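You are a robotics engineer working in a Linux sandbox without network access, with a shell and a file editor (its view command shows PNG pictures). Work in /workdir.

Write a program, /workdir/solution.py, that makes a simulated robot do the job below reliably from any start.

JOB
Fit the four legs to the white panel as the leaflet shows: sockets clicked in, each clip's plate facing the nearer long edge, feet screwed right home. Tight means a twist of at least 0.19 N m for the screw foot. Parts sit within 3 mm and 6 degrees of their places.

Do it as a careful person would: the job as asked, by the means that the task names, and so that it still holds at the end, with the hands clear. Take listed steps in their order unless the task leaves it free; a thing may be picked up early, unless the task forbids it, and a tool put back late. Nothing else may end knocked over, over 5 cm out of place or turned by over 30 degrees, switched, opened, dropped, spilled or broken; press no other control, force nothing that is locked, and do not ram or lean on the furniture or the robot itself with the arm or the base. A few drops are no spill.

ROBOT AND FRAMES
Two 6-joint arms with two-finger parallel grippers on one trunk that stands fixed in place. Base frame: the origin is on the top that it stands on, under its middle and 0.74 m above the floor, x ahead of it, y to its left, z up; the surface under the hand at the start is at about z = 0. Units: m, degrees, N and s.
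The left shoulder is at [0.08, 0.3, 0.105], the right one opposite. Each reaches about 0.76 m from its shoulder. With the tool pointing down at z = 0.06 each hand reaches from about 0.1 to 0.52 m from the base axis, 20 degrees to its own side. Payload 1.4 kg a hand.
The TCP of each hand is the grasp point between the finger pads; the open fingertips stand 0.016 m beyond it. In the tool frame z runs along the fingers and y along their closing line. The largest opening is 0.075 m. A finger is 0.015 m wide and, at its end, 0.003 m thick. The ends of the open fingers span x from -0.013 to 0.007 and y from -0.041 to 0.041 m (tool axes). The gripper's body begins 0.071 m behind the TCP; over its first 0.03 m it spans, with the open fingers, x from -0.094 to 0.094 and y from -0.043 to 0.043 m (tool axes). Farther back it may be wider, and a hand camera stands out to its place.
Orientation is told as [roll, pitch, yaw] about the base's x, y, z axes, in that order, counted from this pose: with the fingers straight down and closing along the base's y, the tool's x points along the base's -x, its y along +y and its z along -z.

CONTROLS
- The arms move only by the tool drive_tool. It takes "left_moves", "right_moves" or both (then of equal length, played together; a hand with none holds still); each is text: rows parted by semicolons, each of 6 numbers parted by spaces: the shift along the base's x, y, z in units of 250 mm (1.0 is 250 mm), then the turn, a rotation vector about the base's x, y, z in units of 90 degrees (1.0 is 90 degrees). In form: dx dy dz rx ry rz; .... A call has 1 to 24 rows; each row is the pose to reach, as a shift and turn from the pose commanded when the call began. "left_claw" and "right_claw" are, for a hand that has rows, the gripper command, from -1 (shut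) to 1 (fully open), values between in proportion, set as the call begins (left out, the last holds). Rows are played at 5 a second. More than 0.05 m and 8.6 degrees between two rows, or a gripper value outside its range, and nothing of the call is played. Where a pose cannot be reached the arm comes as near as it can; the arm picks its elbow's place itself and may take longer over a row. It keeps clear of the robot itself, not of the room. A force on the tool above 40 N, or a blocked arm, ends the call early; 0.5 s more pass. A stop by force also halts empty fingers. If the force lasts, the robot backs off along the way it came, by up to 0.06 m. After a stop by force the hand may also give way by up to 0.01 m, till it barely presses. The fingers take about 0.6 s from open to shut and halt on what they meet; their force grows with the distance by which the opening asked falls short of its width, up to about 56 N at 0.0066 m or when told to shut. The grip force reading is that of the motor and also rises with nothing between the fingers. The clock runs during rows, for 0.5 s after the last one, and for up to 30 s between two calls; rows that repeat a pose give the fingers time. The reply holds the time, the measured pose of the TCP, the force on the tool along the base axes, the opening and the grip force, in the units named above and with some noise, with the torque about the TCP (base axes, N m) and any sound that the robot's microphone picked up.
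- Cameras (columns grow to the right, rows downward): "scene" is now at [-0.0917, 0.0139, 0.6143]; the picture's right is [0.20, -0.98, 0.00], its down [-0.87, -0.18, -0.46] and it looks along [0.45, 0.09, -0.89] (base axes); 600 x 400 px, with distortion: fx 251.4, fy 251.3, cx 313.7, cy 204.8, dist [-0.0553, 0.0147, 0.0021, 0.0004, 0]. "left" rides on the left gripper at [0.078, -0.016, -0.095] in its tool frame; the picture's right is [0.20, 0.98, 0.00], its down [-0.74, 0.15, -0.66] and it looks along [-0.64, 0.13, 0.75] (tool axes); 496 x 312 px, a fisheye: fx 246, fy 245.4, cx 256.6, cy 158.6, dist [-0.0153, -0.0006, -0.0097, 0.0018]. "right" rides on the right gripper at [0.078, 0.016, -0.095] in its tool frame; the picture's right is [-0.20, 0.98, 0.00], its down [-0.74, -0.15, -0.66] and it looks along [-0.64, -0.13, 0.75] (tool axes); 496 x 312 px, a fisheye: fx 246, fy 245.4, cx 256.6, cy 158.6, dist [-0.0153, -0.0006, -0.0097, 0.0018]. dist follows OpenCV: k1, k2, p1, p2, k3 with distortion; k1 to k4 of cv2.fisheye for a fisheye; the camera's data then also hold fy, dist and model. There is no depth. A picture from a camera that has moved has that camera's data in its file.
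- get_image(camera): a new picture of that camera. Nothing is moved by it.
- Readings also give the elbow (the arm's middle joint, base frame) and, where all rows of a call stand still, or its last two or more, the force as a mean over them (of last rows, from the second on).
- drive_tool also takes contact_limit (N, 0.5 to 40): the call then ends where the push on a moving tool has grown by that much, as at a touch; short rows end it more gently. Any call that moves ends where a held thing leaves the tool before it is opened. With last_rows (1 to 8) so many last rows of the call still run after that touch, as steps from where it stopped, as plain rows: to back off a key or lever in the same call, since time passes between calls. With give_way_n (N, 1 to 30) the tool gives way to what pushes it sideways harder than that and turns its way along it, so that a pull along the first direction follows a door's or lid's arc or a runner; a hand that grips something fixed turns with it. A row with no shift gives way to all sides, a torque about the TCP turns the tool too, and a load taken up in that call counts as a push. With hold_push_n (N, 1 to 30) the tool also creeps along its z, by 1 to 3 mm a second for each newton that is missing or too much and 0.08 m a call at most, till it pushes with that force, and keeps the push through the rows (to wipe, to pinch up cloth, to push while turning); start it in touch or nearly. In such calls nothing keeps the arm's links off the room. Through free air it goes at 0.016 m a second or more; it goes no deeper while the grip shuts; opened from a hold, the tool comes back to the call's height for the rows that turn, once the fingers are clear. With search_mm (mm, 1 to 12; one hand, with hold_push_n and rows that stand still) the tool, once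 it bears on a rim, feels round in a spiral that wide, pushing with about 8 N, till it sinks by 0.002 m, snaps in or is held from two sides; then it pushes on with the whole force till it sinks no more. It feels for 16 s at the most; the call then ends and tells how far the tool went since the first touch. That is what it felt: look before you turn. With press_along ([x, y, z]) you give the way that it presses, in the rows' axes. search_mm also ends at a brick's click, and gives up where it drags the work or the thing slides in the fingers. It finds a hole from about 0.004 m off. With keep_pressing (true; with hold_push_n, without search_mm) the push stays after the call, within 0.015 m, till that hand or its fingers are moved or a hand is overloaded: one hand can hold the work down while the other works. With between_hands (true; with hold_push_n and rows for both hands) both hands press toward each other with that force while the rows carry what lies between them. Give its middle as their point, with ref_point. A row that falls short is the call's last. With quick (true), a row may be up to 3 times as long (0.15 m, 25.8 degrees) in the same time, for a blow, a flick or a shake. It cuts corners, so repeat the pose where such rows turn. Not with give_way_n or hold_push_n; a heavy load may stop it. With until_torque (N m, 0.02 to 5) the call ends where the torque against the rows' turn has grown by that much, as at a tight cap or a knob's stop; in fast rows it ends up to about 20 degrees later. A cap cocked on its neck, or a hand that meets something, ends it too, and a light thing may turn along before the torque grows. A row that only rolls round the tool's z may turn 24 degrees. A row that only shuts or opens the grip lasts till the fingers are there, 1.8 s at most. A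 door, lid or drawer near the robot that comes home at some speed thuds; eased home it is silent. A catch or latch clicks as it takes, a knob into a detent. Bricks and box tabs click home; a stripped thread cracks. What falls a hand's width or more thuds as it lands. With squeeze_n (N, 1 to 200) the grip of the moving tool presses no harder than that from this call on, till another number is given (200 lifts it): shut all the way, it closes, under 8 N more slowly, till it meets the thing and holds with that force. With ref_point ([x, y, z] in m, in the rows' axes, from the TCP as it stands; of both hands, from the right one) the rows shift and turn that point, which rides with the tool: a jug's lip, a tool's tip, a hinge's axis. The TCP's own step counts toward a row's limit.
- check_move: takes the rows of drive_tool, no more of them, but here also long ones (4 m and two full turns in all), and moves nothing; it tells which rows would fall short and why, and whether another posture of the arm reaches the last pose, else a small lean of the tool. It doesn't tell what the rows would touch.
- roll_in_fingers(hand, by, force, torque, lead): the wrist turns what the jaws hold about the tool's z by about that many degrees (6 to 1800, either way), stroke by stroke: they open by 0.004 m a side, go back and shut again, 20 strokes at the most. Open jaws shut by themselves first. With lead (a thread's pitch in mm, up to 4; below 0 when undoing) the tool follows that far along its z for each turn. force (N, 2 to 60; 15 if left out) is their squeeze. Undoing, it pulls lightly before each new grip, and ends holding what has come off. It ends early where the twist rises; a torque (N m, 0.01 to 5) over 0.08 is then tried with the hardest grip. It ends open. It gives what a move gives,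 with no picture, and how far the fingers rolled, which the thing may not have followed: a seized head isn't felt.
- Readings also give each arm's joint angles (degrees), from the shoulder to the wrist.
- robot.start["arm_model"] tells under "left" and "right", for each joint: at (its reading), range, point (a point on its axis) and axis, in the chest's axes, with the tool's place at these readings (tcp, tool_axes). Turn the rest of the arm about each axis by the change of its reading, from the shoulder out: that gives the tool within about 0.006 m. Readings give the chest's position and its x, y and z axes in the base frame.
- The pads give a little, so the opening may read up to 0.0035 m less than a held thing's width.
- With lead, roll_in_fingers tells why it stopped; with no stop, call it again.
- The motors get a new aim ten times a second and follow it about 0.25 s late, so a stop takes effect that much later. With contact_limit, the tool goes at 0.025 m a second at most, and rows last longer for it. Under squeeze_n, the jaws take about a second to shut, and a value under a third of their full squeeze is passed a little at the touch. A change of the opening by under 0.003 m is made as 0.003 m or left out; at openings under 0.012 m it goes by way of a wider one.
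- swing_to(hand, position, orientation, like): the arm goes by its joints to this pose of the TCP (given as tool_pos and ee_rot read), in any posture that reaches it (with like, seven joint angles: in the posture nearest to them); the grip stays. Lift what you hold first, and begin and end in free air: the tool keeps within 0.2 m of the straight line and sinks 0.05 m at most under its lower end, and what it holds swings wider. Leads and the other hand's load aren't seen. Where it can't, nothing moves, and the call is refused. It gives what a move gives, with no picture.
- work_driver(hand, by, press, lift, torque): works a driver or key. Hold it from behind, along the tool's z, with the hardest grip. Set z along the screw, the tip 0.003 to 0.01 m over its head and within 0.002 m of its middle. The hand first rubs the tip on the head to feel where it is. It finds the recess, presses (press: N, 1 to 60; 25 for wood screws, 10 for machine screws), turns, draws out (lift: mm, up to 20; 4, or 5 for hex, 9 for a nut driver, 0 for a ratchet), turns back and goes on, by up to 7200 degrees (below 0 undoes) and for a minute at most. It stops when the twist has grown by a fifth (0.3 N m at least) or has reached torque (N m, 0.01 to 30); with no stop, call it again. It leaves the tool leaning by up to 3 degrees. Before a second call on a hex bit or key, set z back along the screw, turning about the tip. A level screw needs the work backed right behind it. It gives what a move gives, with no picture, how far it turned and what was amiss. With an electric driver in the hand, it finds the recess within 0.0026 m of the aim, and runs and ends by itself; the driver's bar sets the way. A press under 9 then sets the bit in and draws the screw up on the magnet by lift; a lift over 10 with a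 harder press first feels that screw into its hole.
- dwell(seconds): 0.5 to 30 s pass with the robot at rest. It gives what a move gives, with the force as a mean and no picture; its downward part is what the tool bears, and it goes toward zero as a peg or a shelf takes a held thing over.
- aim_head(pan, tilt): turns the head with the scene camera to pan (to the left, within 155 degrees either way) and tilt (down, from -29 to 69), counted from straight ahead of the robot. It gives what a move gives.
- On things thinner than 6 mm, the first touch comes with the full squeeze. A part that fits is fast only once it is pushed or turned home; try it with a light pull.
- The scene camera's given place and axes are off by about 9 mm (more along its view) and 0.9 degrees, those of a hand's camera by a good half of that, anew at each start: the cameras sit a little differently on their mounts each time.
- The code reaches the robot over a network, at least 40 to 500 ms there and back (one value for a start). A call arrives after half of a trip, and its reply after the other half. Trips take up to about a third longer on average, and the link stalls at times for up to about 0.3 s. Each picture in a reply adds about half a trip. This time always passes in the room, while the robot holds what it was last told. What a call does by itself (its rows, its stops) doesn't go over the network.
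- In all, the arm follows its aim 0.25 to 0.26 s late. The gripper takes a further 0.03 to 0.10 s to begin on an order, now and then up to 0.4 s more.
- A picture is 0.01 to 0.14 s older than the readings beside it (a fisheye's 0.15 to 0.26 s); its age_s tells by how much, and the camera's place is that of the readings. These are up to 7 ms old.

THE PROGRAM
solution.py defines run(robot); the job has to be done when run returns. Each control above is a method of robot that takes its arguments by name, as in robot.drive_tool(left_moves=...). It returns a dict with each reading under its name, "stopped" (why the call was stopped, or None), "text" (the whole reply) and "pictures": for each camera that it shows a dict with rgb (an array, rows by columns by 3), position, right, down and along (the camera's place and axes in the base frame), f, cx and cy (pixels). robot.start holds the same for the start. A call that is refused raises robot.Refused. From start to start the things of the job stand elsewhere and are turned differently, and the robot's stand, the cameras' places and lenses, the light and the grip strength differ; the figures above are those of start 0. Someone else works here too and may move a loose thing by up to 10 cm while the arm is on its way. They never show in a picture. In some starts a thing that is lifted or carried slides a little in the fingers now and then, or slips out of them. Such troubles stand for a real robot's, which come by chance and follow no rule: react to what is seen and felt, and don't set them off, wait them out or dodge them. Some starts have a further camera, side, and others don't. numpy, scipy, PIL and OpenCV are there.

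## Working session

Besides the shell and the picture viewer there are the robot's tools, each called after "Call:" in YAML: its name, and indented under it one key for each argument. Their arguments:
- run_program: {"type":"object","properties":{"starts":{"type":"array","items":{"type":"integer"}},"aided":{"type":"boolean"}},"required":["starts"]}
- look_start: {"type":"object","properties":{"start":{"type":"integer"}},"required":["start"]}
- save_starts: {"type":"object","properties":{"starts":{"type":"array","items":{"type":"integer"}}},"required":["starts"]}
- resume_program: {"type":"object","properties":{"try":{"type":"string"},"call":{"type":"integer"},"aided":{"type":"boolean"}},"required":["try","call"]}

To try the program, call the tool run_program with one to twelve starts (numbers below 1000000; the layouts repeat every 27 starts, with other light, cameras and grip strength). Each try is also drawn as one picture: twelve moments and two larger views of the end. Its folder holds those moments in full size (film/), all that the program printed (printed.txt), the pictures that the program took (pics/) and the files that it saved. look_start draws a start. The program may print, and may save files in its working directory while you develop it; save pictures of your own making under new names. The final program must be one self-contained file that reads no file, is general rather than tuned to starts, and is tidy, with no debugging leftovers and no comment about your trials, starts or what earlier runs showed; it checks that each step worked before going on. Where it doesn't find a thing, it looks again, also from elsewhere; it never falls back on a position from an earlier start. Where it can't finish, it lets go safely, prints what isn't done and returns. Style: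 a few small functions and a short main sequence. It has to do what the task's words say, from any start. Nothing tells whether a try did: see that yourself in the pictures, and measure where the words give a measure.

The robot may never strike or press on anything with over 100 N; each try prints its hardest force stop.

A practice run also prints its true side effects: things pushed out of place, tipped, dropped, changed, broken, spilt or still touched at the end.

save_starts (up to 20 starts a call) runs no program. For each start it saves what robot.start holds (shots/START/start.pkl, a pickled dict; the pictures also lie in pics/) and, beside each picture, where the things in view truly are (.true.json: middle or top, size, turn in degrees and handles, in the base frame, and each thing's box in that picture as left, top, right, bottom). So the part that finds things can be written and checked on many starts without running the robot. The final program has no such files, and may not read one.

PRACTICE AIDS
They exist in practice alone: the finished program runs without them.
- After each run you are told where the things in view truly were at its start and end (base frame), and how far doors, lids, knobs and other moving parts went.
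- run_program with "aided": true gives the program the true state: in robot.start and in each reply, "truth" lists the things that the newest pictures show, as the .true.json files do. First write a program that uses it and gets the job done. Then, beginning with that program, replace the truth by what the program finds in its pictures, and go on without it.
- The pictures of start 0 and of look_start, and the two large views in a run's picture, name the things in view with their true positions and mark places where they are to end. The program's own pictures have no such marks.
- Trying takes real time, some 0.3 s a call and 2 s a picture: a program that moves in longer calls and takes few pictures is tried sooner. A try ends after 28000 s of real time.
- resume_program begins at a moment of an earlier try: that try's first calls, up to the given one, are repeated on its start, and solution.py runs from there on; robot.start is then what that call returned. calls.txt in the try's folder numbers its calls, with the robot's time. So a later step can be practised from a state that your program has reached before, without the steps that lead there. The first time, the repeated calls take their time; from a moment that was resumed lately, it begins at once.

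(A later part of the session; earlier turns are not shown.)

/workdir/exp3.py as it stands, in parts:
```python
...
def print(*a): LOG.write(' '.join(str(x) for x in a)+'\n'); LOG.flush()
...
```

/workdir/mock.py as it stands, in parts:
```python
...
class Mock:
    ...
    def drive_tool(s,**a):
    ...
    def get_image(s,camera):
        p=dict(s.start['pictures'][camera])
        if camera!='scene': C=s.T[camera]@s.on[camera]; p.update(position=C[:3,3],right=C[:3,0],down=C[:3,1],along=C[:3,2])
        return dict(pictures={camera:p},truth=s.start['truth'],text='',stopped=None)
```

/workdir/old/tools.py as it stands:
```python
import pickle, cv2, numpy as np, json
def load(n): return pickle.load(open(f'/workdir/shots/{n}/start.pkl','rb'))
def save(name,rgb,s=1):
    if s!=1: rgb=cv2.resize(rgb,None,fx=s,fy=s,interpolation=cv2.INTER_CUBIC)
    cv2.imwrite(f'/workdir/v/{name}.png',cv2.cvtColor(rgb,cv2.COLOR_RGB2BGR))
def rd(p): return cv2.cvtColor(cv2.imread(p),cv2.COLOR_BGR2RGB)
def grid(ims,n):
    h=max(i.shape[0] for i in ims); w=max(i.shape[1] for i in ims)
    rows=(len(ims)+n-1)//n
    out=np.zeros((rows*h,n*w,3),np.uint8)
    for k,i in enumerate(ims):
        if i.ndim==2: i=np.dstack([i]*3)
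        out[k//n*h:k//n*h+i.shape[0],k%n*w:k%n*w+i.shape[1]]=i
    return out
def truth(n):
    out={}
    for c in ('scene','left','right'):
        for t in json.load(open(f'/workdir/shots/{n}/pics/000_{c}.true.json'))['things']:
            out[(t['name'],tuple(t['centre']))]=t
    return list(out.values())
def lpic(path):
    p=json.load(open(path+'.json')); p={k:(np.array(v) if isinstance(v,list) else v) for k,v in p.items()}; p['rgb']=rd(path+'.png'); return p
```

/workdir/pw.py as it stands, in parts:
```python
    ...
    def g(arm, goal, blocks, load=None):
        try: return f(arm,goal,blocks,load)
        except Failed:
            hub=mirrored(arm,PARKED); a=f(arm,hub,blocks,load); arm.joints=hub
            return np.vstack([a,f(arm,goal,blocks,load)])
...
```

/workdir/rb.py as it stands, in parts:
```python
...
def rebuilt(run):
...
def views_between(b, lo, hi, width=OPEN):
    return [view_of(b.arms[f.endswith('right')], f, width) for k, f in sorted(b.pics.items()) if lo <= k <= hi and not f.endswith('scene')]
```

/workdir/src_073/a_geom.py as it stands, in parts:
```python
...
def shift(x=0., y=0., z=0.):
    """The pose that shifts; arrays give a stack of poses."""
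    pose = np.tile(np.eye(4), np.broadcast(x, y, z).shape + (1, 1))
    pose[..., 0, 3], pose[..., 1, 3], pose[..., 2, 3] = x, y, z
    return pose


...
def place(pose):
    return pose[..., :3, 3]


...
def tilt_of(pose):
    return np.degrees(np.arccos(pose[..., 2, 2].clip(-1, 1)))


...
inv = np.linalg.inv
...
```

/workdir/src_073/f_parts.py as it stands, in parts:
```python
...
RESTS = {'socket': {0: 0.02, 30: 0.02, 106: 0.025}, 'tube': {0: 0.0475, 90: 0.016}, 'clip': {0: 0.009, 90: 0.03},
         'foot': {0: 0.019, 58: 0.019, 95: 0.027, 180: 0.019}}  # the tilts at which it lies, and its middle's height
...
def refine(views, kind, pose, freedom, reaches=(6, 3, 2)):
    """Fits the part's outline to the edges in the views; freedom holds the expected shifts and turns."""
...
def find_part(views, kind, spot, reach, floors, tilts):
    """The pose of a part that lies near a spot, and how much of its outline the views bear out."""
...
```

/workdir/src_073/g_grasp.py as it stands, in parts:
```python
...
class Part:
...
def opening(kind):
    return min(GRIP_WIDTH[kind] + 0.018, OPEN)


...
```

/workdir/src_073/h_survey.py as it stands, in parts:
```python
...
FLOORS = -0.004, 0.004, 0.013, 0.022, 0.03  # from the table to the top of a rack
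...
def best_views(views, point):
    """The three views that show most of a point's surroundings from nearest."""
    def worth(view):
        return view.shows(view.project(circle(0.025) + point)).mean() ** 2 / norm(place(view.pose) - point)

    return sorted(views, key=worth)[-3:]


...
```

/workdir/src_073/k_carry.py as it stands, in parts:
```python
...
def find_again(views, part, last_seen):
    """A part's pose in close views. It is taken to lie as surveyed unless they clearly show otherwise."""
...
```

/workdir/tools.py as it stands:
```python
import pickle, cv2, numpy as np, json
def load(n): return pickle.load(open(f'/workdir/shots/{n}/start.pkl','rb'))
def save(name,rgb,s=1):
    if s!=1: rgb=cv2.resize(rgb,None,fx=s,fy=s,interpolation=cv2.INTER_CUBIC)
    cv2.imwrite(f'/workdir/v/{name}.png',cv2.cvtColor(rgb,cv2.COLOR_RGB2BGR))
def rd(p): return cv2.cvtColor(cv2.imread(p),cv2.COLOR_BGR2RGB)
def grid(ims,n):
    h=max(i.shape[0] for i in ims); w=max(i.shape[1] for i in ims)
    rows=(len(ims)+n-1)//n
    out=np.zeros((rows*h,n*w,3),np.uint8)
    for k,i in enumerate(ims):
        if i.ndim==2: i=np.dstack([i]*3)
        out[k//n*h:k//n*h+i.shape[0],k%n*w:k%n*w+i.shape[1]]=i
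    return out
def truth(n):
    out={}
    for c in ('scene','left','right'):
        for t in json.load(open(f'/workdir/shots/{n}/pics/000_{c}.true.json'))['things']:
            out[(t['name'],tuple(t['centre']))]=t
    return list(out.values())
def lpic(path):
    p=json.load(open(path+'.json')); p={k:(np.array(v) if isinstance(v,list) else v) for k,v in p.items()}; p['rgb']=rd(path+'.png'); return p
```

View /workdir/runs/073_start475/film.png

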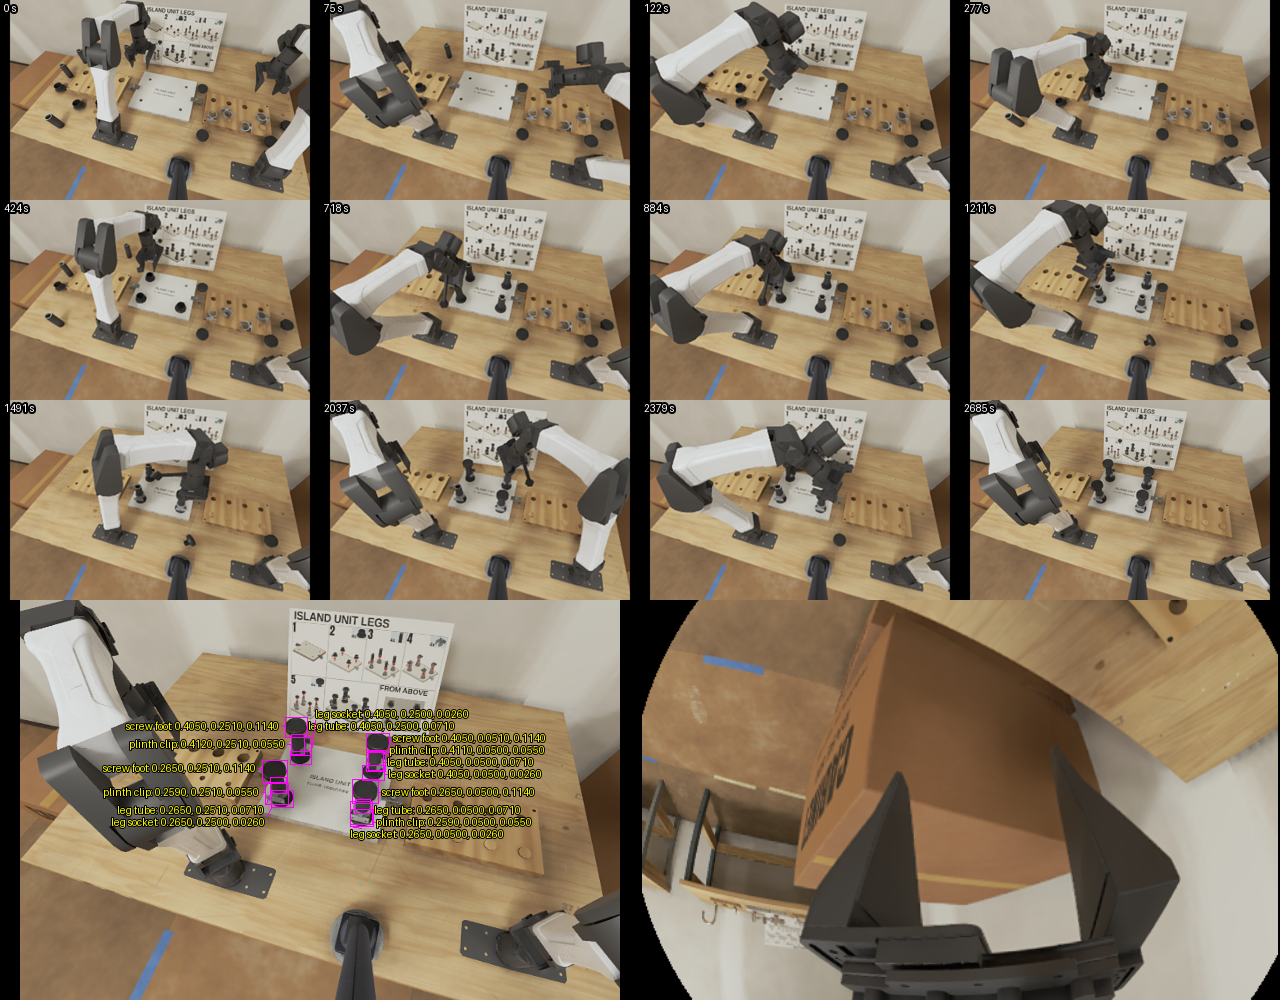

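```bash
cd /workdir && cmp solution.py old/solution_073_final.py && echo same && grep -n "#" solution.py | grep -v "# -----" | cut -c1-170; grep -n "open(\|pickle\|import \|print(" solution.py; for d in runs/073_start*; do echo "$d: snaps $(grep -c -i 'snap' $d/calls.txt) thuds $(grep -c -i 'thud' $d/calls.txt)"; done; head -5 runs/073_start475/calls.txt
```

```text
same
144:        self.mingled = ()  # the kinds of part that are not seen against wood
210:          (-0.055, -0.095, 0.026), (-0.085, -0.095, 0.028)]  # cross sections: z, back edge, thickness
211:STIFFNESS = np.array([80, 80, 80, 10, 10, 10])  # N m per radian
212:MOST_LEAD = np.array([9.2, 9.2, 9.2, 16, 16, 16])  # with a joint's aim farther ahead, the arm may count as blocked
213:FRICTION = np.array([0.2, 0.35, 0.5, 0.3, 0.3, 0.3])  # how far each joint trails its aim
214:BACKLASH = np.array([0.14, 0.01, 0.01, 0.02, 0.05, 0.05])  # play that the readings do not show
291:        slack = strain(self.aim - self.joints) > 0.85 and norm(self.force) < 14  # a block after the rows is not told
418:             3: balls([0, 0, 0], [-0.06, 0, 0], 0.038, 3)}  # by link
422:RACKS = block(0.3, 0.1, RACK_TOP + 0.001, 1, 1)  # they look like the table, so they are taken to be everywhere
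443:    wrist_out = place(inv(links[0]) @ links[3])[..., 0] - 0.01  # over the shoulder's axis the arm would spin round
536:        if axis == 1 or (place(inv(panel) @ eye) - PANEL_HALF[axis] * out) @ out < 0:  # the long sides are white too
587:    joints = joints[gravity_load(joints)[:, 1] > 1]  # with less load, the shoulder falls through its play
640:# A part's frame has its origin in the middle of its lower end and z along its axis; a clip's plate faces +x.
641:# Its profile is made of convex pieces, each a list of (radius, z).
649:         'foot': {0: 0.019, 58: 0.019, 95: 0.027, 180: 0.019}}  # the tilts at which it lies, and its middle's height
650:LEAST_SCORE = {'socket': 0.32, 'tube': 0.32, 'clip': 0.4, 'foot': 0.32}  # the share of its outline that has to show
652:CLIP = np.vstack([circle(0.0166, 0, 15, 0, 161), circle(0.0205, 0, 14, 150, 12),  # half of its cross section
714:    if kind == 'tube':  # its top is a bright ring
761:    x = np.zeros(len(free) + 2 * len(views) - 2)  # all views but the last may be a little off
807:TIP_HEIGHT = {'socket': 0.023, 'tube': 0.075, 'clip': 0.006, 'foot': 0.028}  # of the fingertips on the part
808:DEEPER = {'socket': 0.008, 'tube': 0.004, 'clip': 0.003, 'foot': 0.003}  # past its axis, when taken from the side
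814:BEHIND_POLE = -105  # the left arm's swing from which the camera's pole is in its way
849:    height = np.where(abs(leans) > 90, 0.01, 0.085) if tube else TIP_HEIGHT[kind] + deeper  # a tube: at its nearer end
884:    aside = abs((SPINS + 90) % 180 - 90) * (kind == 'clip')  # the fingers must miss both a clip's plate and its gap
889:    dip = min(RACK_TOP, place(pose @ shift(z=TIP_HEIGHT[kind]))[2]) - lowest  # a low finger may meet a rack
902:FLOORS = -0.004, 0.004, 0.013, 0.022, 0.03  # from the table to the top of a rack
1032:UNSEEN = [block(0.3, 0.1, 0.1, 1, 1), block(0.8, 0.1, 0.28, 0.33, 0.45)]  # room for things not yet looked at
1050:        self.vacated = {kind: [] for kind in KINDS}  # where parts stood upright before they were taken
1051:        self.shunned = []  # the camera's places at grasps that went wrong
1052:        self.thread_left = [THREAD for _ in HOLES]  # degrees until each foot is down; None once it is tight
1119:            for kind in KINDS[len(parts):][:1] * bool(parts):  # a part that slipped may have dropped into its place
1134:SEAT = {'socket': -0.0125, 'tube': 0.005, 'clip': 0.0275, 'foot': 0.0865}  # a part's lower end over the panel
1135:ENTRY = {'socket': 0.0125, 'tube': 0.0225, 'clip': 0.0725, 'foot': 0.0135}  # how far it slides to get there
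1136:CLIP_LEAD = 7  # screwing the foot home turns the clip back by about so many degrees
1139:RING_WIDTH = 0.008  # of the fingers, when they are to fit into a clip's ring but not through its gap
1151:    risk[(LEANS > 50) & (kind == 'tube')] = np.inf  # the camera would not see the socket
1404:CAPTURE = {'socket': 0.0012, 'tube': 0.0013, 'clip': 0.0007, 'foot': 0.0016}  # how far off a part still goes in
1478:            if went or inside and kind == 'foot':  # once its thread has caught, a foot would draw the tube out
1509:    if short > 0.006 and kind == 'tube':  # a clip slides down the rest of the way, and a foot is screwed down
1514:    if kind != 'clip':  # a clip shows better from the side, when its foot is screwed in
1546:HOME = 0.0775  # the lower end of a foot that is home, over the panel
1547:THREAD = 1150  # degrees that run a foot down, with some to spare
1548:TIGHT = 0.19 + 0.03  # as the wrist feels it, with its own friction
1549:WAYS = 0, -30, 30, -60, 60, -90, 90  # to wedge a tube, counted from the clip's plate
1569:        entry = np.searchsorted(LEANS, np.maximum(LEANS, 15))  # an upright hand cannot rise far near the shoulder
1757:            if arm.held:  # there was no good place for it, so it is lowered onto what lies beneath
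2:import contextlib
3:import copy
4:import functools
6:import cv2
7:import numpy as np
8:from scipy import ndimage
9:from scipy.optimize import linear_sum_assignment
10:from scipy.spatial.transform import Rotation
1735:            print('Looking again, as %s.' % trouble)
1748:    print('Not finished: %s.' % trouble)
1752:            print('Leg %d lacks: %s.' % (leg + 1, ', '.join(lacking)))
1769:        print('All four legs are fitted.')
runs/073_start465: snaps 0 thuds 0
runs/073_start466: snaps 0 thuds 0
runs/073_start467: snaps 0 thuds 0
runs/073_start468: snaps 0 thuds 0
runs/073_start469: snaps 0 thuds 0
runs/073_start470: snaps 0 thuds 0
runs/073_start471: snaps 0 thuds 0
runs/073_start472: snaps 0 thuds 0
runs/073_start473: snaps 0 thuds 0
runs/073_start474: snaps 0 thuds 0
runs/073_start475: snaps 0 thuds 0
runs/073_start476: snaps 0 thuds 0
1 1.1 s drive_tool
2 2.3 s drive_tool
3 4.7 s drive_tool
4 7.1 s drive_tool
5 8.4 s aim_head
```

```bash
cd /workdir && cat t110.py; cat rb.py | head -50; ls runs/073_start475/pics | wc -l; ls runs/073_start475/pics | head -3; awk '$2>950 && $2<1250 && /get_image/' runs/073_start475/calls.txt | awk '{printf "%s@%s ", $1, $2}'; echo; cat runs/073_start475/printed.txt
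```

```text
import sys, glob, re, cv2, numpy as np
from tools import *
run, a, b = sys.argv[1], int(sys.argv[2]), int(sys.argv[3])
every = int(sys.argv[4]) if len(sys.argv) > 4 else 1
fs = sorted([f for f in glob.glob('runs/%s/pics/*.png' % run)], key=lambda f: int(f.split('/')[-1].split('_')[0]))
calls = [l.split() for l in open('runs/%s/calls.txt' % run)]
gi = [int(c[0]) for c in calls if c[3] == 'get_image']
fs = [f for f in fs if not f.split('/')[-1].startswith('000_')]
print(len(gi), len(fs))
ims = []
for c, f in zip(gi, fs):
    if a <= c <= b:
        im = rd(f).copy(); cv2.putText(im, '%d %s' % (c, f.split('/')[-1][:-4]), (5, 15), 0, 0.5, (255, 255, 0), 1); ims.append(im)
ims = ims[::every][:12]
save('g', grid(ims, 3))
"""rebuilds calibration and views from a run's pics"""
import json, os, sys, glob; sys.path.insert(0, '/workdir')
import solution as S
from solution import *
from PIL import Image
import tools
S.DEBUG = lambda *a, **k: None
S.DUMP = lambda *a, **k: None
def pic(f):
    p = json.load(open(f + '.json')); p['rgb'] = np.array(Image.open(f + '.png').convert('RGB')); return p
def pics_of(run):
    fs = sorted(glob.glob('/workdir/runs/%s/pics/*.png' % run), key=lambda f: int(f.split('/')[-1].split('_')[0]))
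    fs = [f[:-4] for f in fs if not f.split('/')[-1].startswith('000_')]
    gi = [int(l.split()[0]) for l in open('/workdir/runs/%s/calls.txt' % run) if l.split()[3] == 'get_image']
    return dict(zip(gi, fs))
def view_of(arm, f, width=OPEN):
    p = pic(f); arm.joints = joints_for(arm.side, given_pose(p) @ inv(arm.given_mount)); arm.play = np.zeros(6); arm.width = width
    v = View(p, arm.tool @ arm.mount); arm.hide_in(v); v.tool = arm.tool; v.joints = arm.joints; v.side = arm.side
    return v
def rebuilt(run):
    cache = '/tmp/rb_%s.pkl' % run
    b = Bench.__new__(Bench); b.robot = None; b.arms = []
    for side in SHOULDERS:
        a = Arm.__new__(Arm); a.side = side; a.sign = np.sign(SHOULDERS[side][1]); a.offsets, a.sag, a.play = np.zeros((3, 6)); a.base = np.eye(4); a.held = None
        st = tools.load(0); r = shift(*st[side + '_tool_pos']); r[:3, :3] = Rotation.from_euler('xyz', st[side + '_ee_rot'], degrees=True).as_matrix()
        a.mount = a.given_mount = inv(r @ FINGERS_DOWN) @ given_pose(st['pictures'][side]); b.arms.append(a)
    b.fixed, b.surveys, b.loose, b.legs, b.finished, b.vacated, b.shunned = UNSEEN, 0, [], [{} for _ in HOLES], [], {k: [] for k in KINDS}, []
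    P = pics_of(run); b.pics = P; ks = sorted(P)
    if os.path.exists(cache):
        b.panel, ds = pickle.load(open(cache, 'rb'))
        for a, d in zip(b.arms, ds): a.__dict__.update(d)
        return b
    p = pic(P[ks[0]]); rough = find_panel(View(p, given_pose(p)))
    views = {b.arms[0]: [view_of(b.arms[0], P[k]) for k in ks[2:11]], b.arms[1]: [view_of(b.arms[1], P[k]) for k in ks[12:21]]}
    b.panel = calibrate(views, rough)
    pickle.dump((b.panel, [a.__dict__ for a in b.arms]), open(cache, 'wb'))
    return b
def views_between(b, lo, hi, width=OPEN):
    return [view_of(b.arms[f.endswith('right')], f, width) for k, f in sorted(b.pics.items()) if lo <= k <= hi and not f.endswith('scene')]
392
000_left.json
000_left.png
000_right.json
799@982.5 802@985.2 805@988.4 816@1001.7 819@1006.0 858@1051.0 861@1053.8 864@1056.8 874@1068.1 877@1072.0 898@1101.3 901@1104.1 904@1107.0 916@1120.7 919@1128.1 965@1179.5 968@1182.4 971@1185.6 987@1205.8 990@1208.9 993@1212.0 996@1215.0 999@1218.1 1002@1221.2 1005@1224.3 1008@1227.4 1011@1230.5 1014@1237.1 1017@1240.2 1020@1243.3 1023@1246.4 1026@1249.4 
Looking again, as the fingers missed a foot.
All four legs are fitted.
```

```bash
cd /workdir && cat > t128.py <<'EOF'
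"""the gaps between surveys: lists the picture calls just before each survey of a stripped run"""
import sys
for run in sys.argv[1:]:
    calls = [l.split() for l in open('runs/%s/calls.txt' % run)]
    gi = [int(c[0]) for c in calls if c[3] == 'get_image']; t = {int(c[0]): c[1] for c in calls}
    groups = [[gi[0]]]
    for a, b in zip(gi, gi[1:]):
        if b - a <= 4: groups[-1].append(b)
        else: groups.append([b])
    print(run, ' '.join('%d-%d(%d)@%s' % (g[0], g[-1], len(g), t[g[0]]) for g in groups if len(g) > 6))
EOF
python t128.py 073_start475 073_start469 073_start470 073_start476; awk '$1>=965 && $1<=990' runs/073_start475/calls.txt | tr '\n' ';'; python t110.py 073_start475 965 1008
```

```text
073_start475 6-38(12)@8.7 45-69(9)@65.8 80-122(15)@118.6 128-158(11)@180.5 987-1032(16)@1205.8 1038-1078(14)@1269.6
073_start469 6-38(12)@7.5 45-69(9)@54.6 80-122(15)@100.4 128-158(11)@148.3 944-989(16)@922.5 995-1038(15)@972.1 1465-1504(14)@1671.0 1510-1547(13)@1715.1
073_start470 6-38(12)@9.1 45-69(9)@72.7 80-122(15)@126.9 128-158(11)@191.3 222-267(16)@347.8 273-306(12)@416.5
073_start476 6-38(12)@8.0 45-69(9)@60.6 80-122(15)@105.2 128-158(11)@157.5 888-933(16)@965.8 939-979(14)@1019.1
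965 1179.5 s get_image;966 1181.1 s drive_tool;967 1182.1 s drive_tool;968 1182.4 s get_image;969 1184.3 s drive_tool;970 1185.3 s drive_tool;971 1185.6 s get_image;972 1187.9 s drive_tool;973 1188.9 s drive_tool;974 1189.9 s drive_tool;975 1190.9 s drive_tool;976 1191.9 s drive_tool;977 1192.9 s drive_tool;978 1194.3 s drive_tool;979 1195.3 s drive_tool;980 1196.5 s drive_tool;981 1197.6 s drive_tool;982 1198.6 s drive_tool;983 1199.6 s drive_tool;984 1201.0 s drive_tool;985 1204.4 s drive_tool;986 1205.5 s drive_tool;987 1205.8 s get_image;988 1207.5 s drive_tool;989 1208.5 s drive_tool;990 1208.9 s get_image;193 193
```

View /workdir/v/g.png

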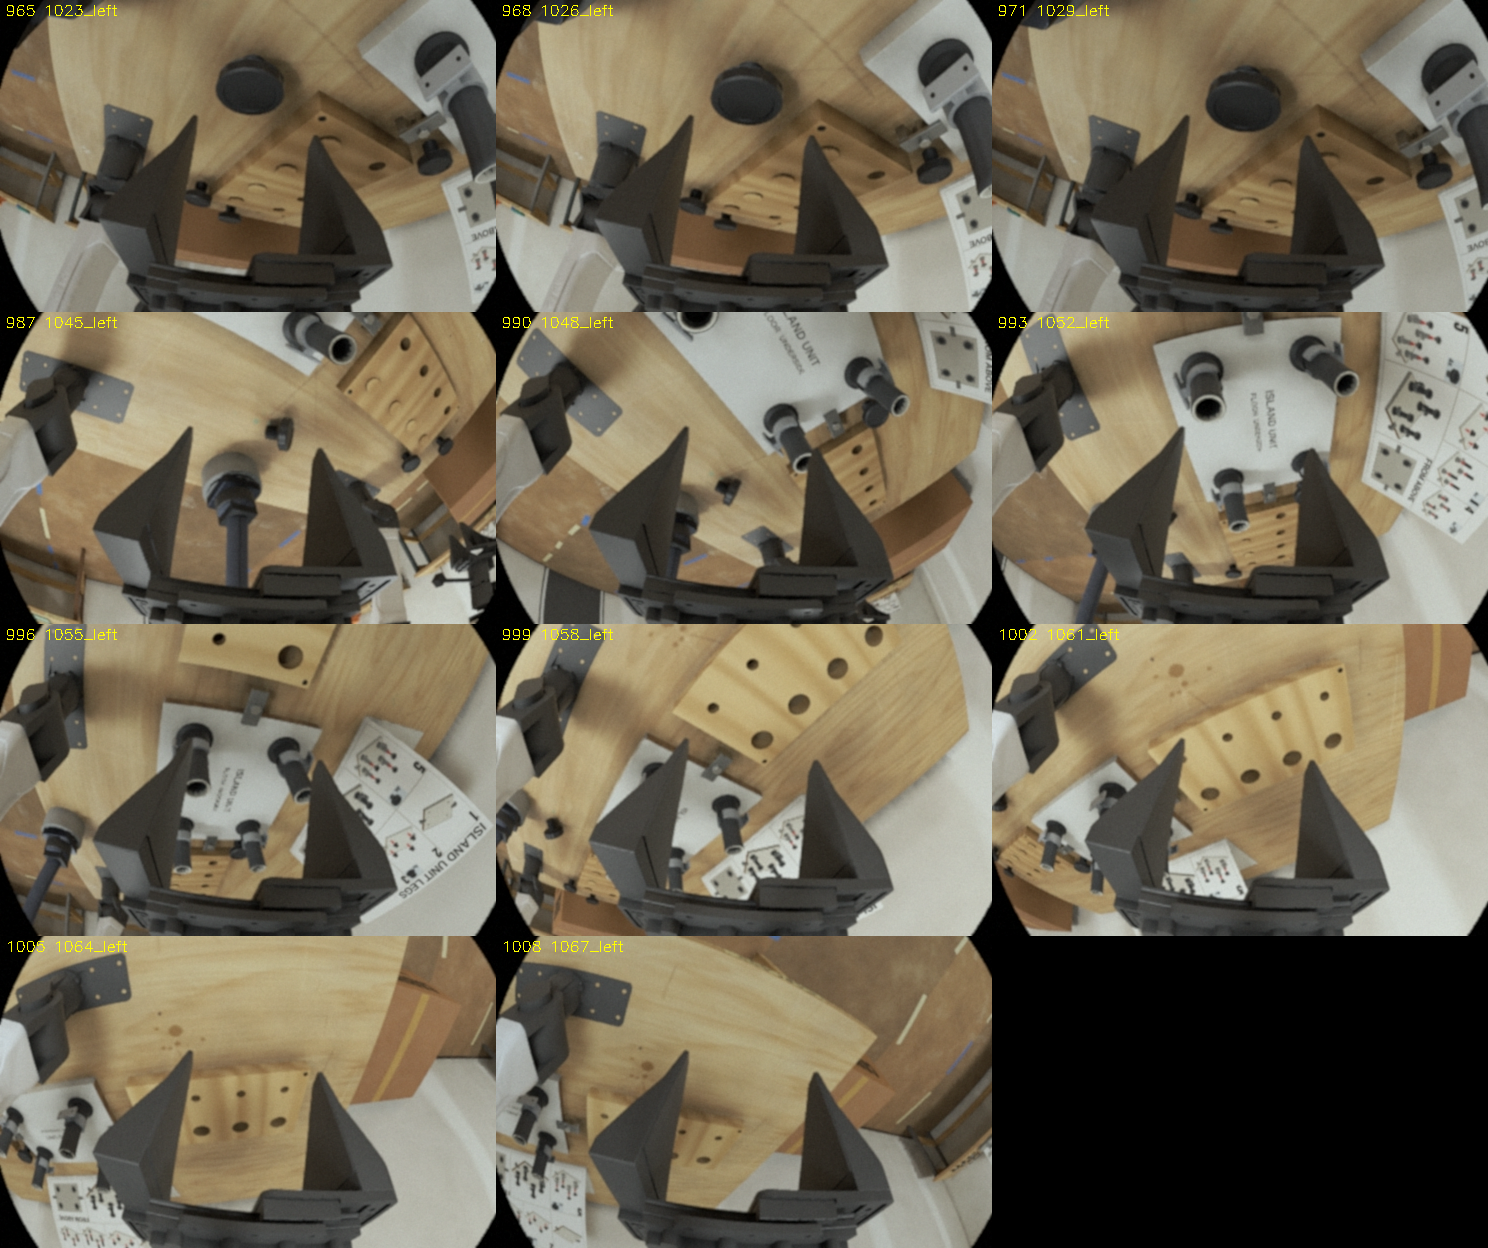

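```bash
cd /workdir && cat > t129.py <<'EOF'
from rb import *
import pickle, rb; rb.pickle = pickle
b = rebuilt('073_start475')
V = views_between(b, 965, 971, opening('foot'))
for v in V: print('tool', place(v.tool).round(4), 'tilt', 180 - tilt_of(v.tool), v.joints.round())
sur = Part('foot', shift(0.159, -0.067, 0)); last = sur.middle
for n in 1, 2, 3:
    p = find_again(V[:n], sur, last); last = Part('foot', p).middle; print(last.round(4), tilt_of(p), refine(V[:n], 'foot', p, [0.002] * 3 + [3, 3, 0], (3, 2))[1])
W = views_between(b, 80, 158)
p, s = find_part(best_views(W, last), 'foot', last, 0.012, FLOORS, RESTS['foot']); print('survey', Part('foot', p).middle, tilt_of(p), s)
sur = Part('foot', p); last = sur.middle
for n in 1, 2, 3:
    p = find_again(V[:n], sur, last); last = Part('foot', p).middle; print(last.round(4), tilt_of(p), refine(V[:n], 'foot', p, [0.002] * 3 + [3, 3, 0], (3, 2))[1])
print('in tool frame', place(inv(V[-1].tool) @ p @ shift(z=0.031)))
W = views_between(b, 987, 1078)
p, s = find_part(best_views(W, last), 'foot', last, 0.04, FLOORS, RESTS['foot']); print('after', Part('foot', p).middle, tilt_of(p), p[:3, 2], s)
EOF
OMP_NUM_THREADS=1 python t129.py
```

```text
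tool [ 0.1526 -0.0476  0.0979] tilt 20.816282277024357 [-77.   9. 100.  47.  -2.  -3.]
tool [ 0.1526 -0.051   0.0866] tilt 20.018122474315334 [-77.  10. 100.  45.  -2.  -3.]
tool [ 0.1526 -0.0544  0.0777] tilt 20.032979142317288 [-77.  11. 101.  43.  -2.  -3.]
[ 0.1548 -0.0701  0.022 ] 0.949249746677873 0.8774299884205267
[ 0.1548 -0.07    0.0219] 0.7829389471300051 0.8633329941873212
[ 0.1544 -0.0701  0.0219] 0.9257364574402103 0.8559018803008068
survey [ 0.15763112 -0.06819485  0.02191293] 1.135377686865959 0.818646716665217
[ 0.1549 -0.0701  0.0219] 0.9277273291807637 0.8780558122270958
[ 0.1548 -0.07    0.0219] 0.8623326343635281 0.8634935356049888
[ 0.1545 -0.0701  0.0219] 0.9034467960802136 0.8559102463502675
in tool frame [ 0.00047383 -0.0029416   0.04646889]
after [ 0.11721529 -0.02166137  0.01200636] 11.050006262308042 [ 0.145949   -0.12423612  0.98146028] 0.5068441089891855
```

```bash
cd /workdir && cat > t130.py <<'EOF'
import sys, glob, cv2, numpy as np
from tools import *
ims = []
for run, end in [a.split(':') for a in sys.argv[1:]]:
    fs = sorted([f for f in glob.glob('runs/%s/pics/*.png' % run)], key=lambda f: int(f.split('/')[-1].split('_')[0]))
    fs = [f for f in fs if not f.split('/')[-1].startswith('000_')]
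    gi = [int(l.split()[0]) for l in open('runs/%s/calls.txt' % run) if l.split()[3] == 'get_image']
    k = gi.index(int(end))
    for c, f in list(zip(gi, fs))[k - 2:k + 1]:
        im = rd(f).copy(); cv2.putText(im, '%s %d' % (run, c), (5, 15), 0, 0.5, (255, 255, 0), 1); ims.append(im)
save('g', grid(ims, 3))
EOF
python t130.py 073_start469:944 073_start469:1465 073_start470:222 073_start476:888
```

```text
(no output)
```

View /workdir/v/g.png

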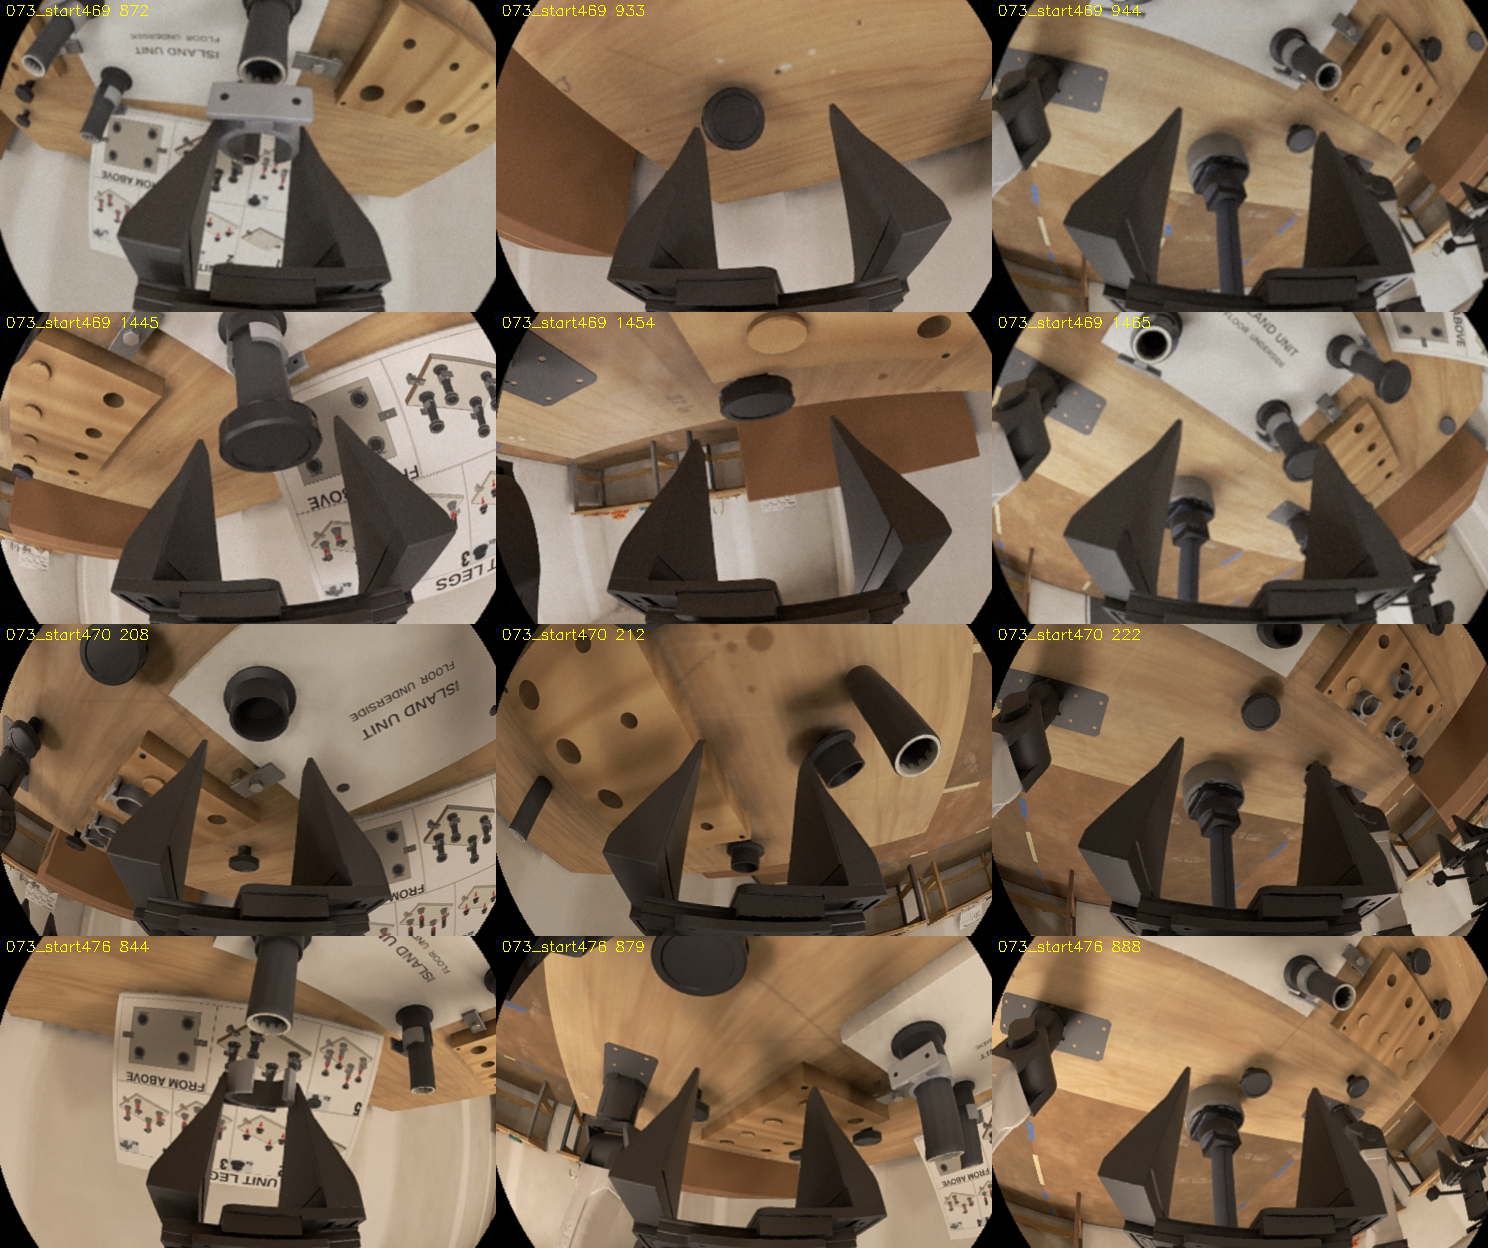

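```bash
cd /workdir && cat > solution.py <<'EOF'
def show(tag, r):
    print(tag, r['t'], r['left_tool_pos'], r['left_ee_rot'], r['left_grip_width'], r['left_wrist_force'])
    for t in r.get('truth') or []:
        if 'foot' in t['name'] and abs(t['centre'][0] - 0.15) < 0.12 and abs(t['centre'][1] + 0.06) < 0.14: print('    ', t['centre'], t['tilt'])
def run(robot):
    show('start', robot.start)
    show('left', robot.get_image(camera='left'))
    show('scene', robot.get_image(camera='scene'))
    show('shut', robot.drive_tool(left_moves='0 0 0 0 0 0', left_claw=-1, squeeze_n=200))
    show('left', robot.get_image(camera='left'))
    show('scene', robot.get_image(camera='scene'))
EOF
```

```text
(no output)
```

Call:
resume_program:
  try: "073_start475"
  call: 977
  aided: true

```text
start 475: the program crashed; ended at 1194 s after 1 calls; force stops 0; side effects: none; picture: runs/074_start475/film.png
truly, at the start (base frame, m): leg tube middle [0.042, 0.571, 0.048], turned -125.0 degrees; plinth clip middle [0.259, -0.095, 0.035], turned -90.0 degrees; leg tube middle [0.554, 0.44, 0.048], turned -113.0 degrees; plinth clip middle [0.287, -0.161, 0.038], turned 104.0 degrees; leg tube middle [0.452, 0.695, 0.048], turned -72.0 degrees; plinth clip middle [0.242, -0.243, 0.038], turned 0.0 degrees; leg tube middle [0.324, 0.715, 0.048], turned 35.0 degrees; plinth clip middle [0.309, -0.319, 0.035], turned -29.0 degrees; leg socket middle [0.191, 0.433, 0.02], turned 76.0 degrees; screw foot middle [0.408, -0.033, 0.019], turned -177.0 degrees; leg socket middle [0.265, 0.47, 0.034], turned -90.0 degrees; screw foot middle [0.206, -0.351, 0.02], turned 104.0 degrees; leg socket middle [0.157, 0.541, 0.02], turned 79.0 degrees; screw foot middle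 [0.159, -0.067, 0.019], turned -99.0 degrees; leg socket middle [0.225, 0.706, 0.02], turned 170.0 degrees; screw foot middle [0.301, -0.43, 0.019], turned 15.0 degrees
truly, at the end (base frame, m): leg tube middle [0.265, 0.05, 0.071], turned 84.0 degrees; plinth clip middle [0.26, 0.249, 0.055], turned -82.0 degrees; leg tube middle [0.405, 0.05, 0.071], turned -165.0 degrees; plinth clip middle [0.411, 0.052, 0.055], turned 99.0 degrees; leg tube middle [0.266, 0.25, 0.071], turned -127.0 degrees; leg tube middle [0.405, 0.25, 0.071], turned -35.0 degrees; plinth clip middle [0.26, 0.049, 0.055], turned -83.0 degrees; screw foot middle [0.408, -0.033, 0.019], turned -177.0 degrees; leg socket middle [0.265, 0.25, 0.026], turned -132.0 degrees; screw foot middle [0.206, -0.351, 0.02], turned 104.0 degrees; leg socket middle [0.265, 0.05, 0.026], turned -43.0 degrees; screw foot middle [0.117, -0.018, 0.019], turned -117.0 degrees; leg socket middle [0.405, 0.05, 0.026], turned 55.0 degrees; screw foot middle [0.301, -0.43, 0.019], turned 15.0 degrees
start 1192.9 [0.15, -0.0805, 0.057] [0.0, -23.5, -72.9] 0.0691 [0.4, 0.0, -1.2]
     [0.117, -0.018, 0.019] 58
Traceback (most recent call last):
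  File "solution.py", line 7, in run
    show('left', robot.get_image(camera='left'))
    ~~~~^^^^^^^^^^^^^^^^^^^^^^^^^^^^^^^^^^^^^^^^
  File "solution.py", line 2, in show
    print(tag, r['t'], r['left_tool_pos'], r['left_ee_rot'], r['left_grip_width'], r['left_wrist_force'])
               ~^^^^^
KeyError: 't'
```

```bash
cd /workdir && cp old/solution_073_final.py solution.py && ls runs | tail -2 && ls runs/074*/pics | tail
```

```text
073_start476
074_start475
1037_left.json
1037_left.png
```

```bash
cd /workdir && cmp solution.py old/solution_073_final.py && echo same
```

```text
same
```

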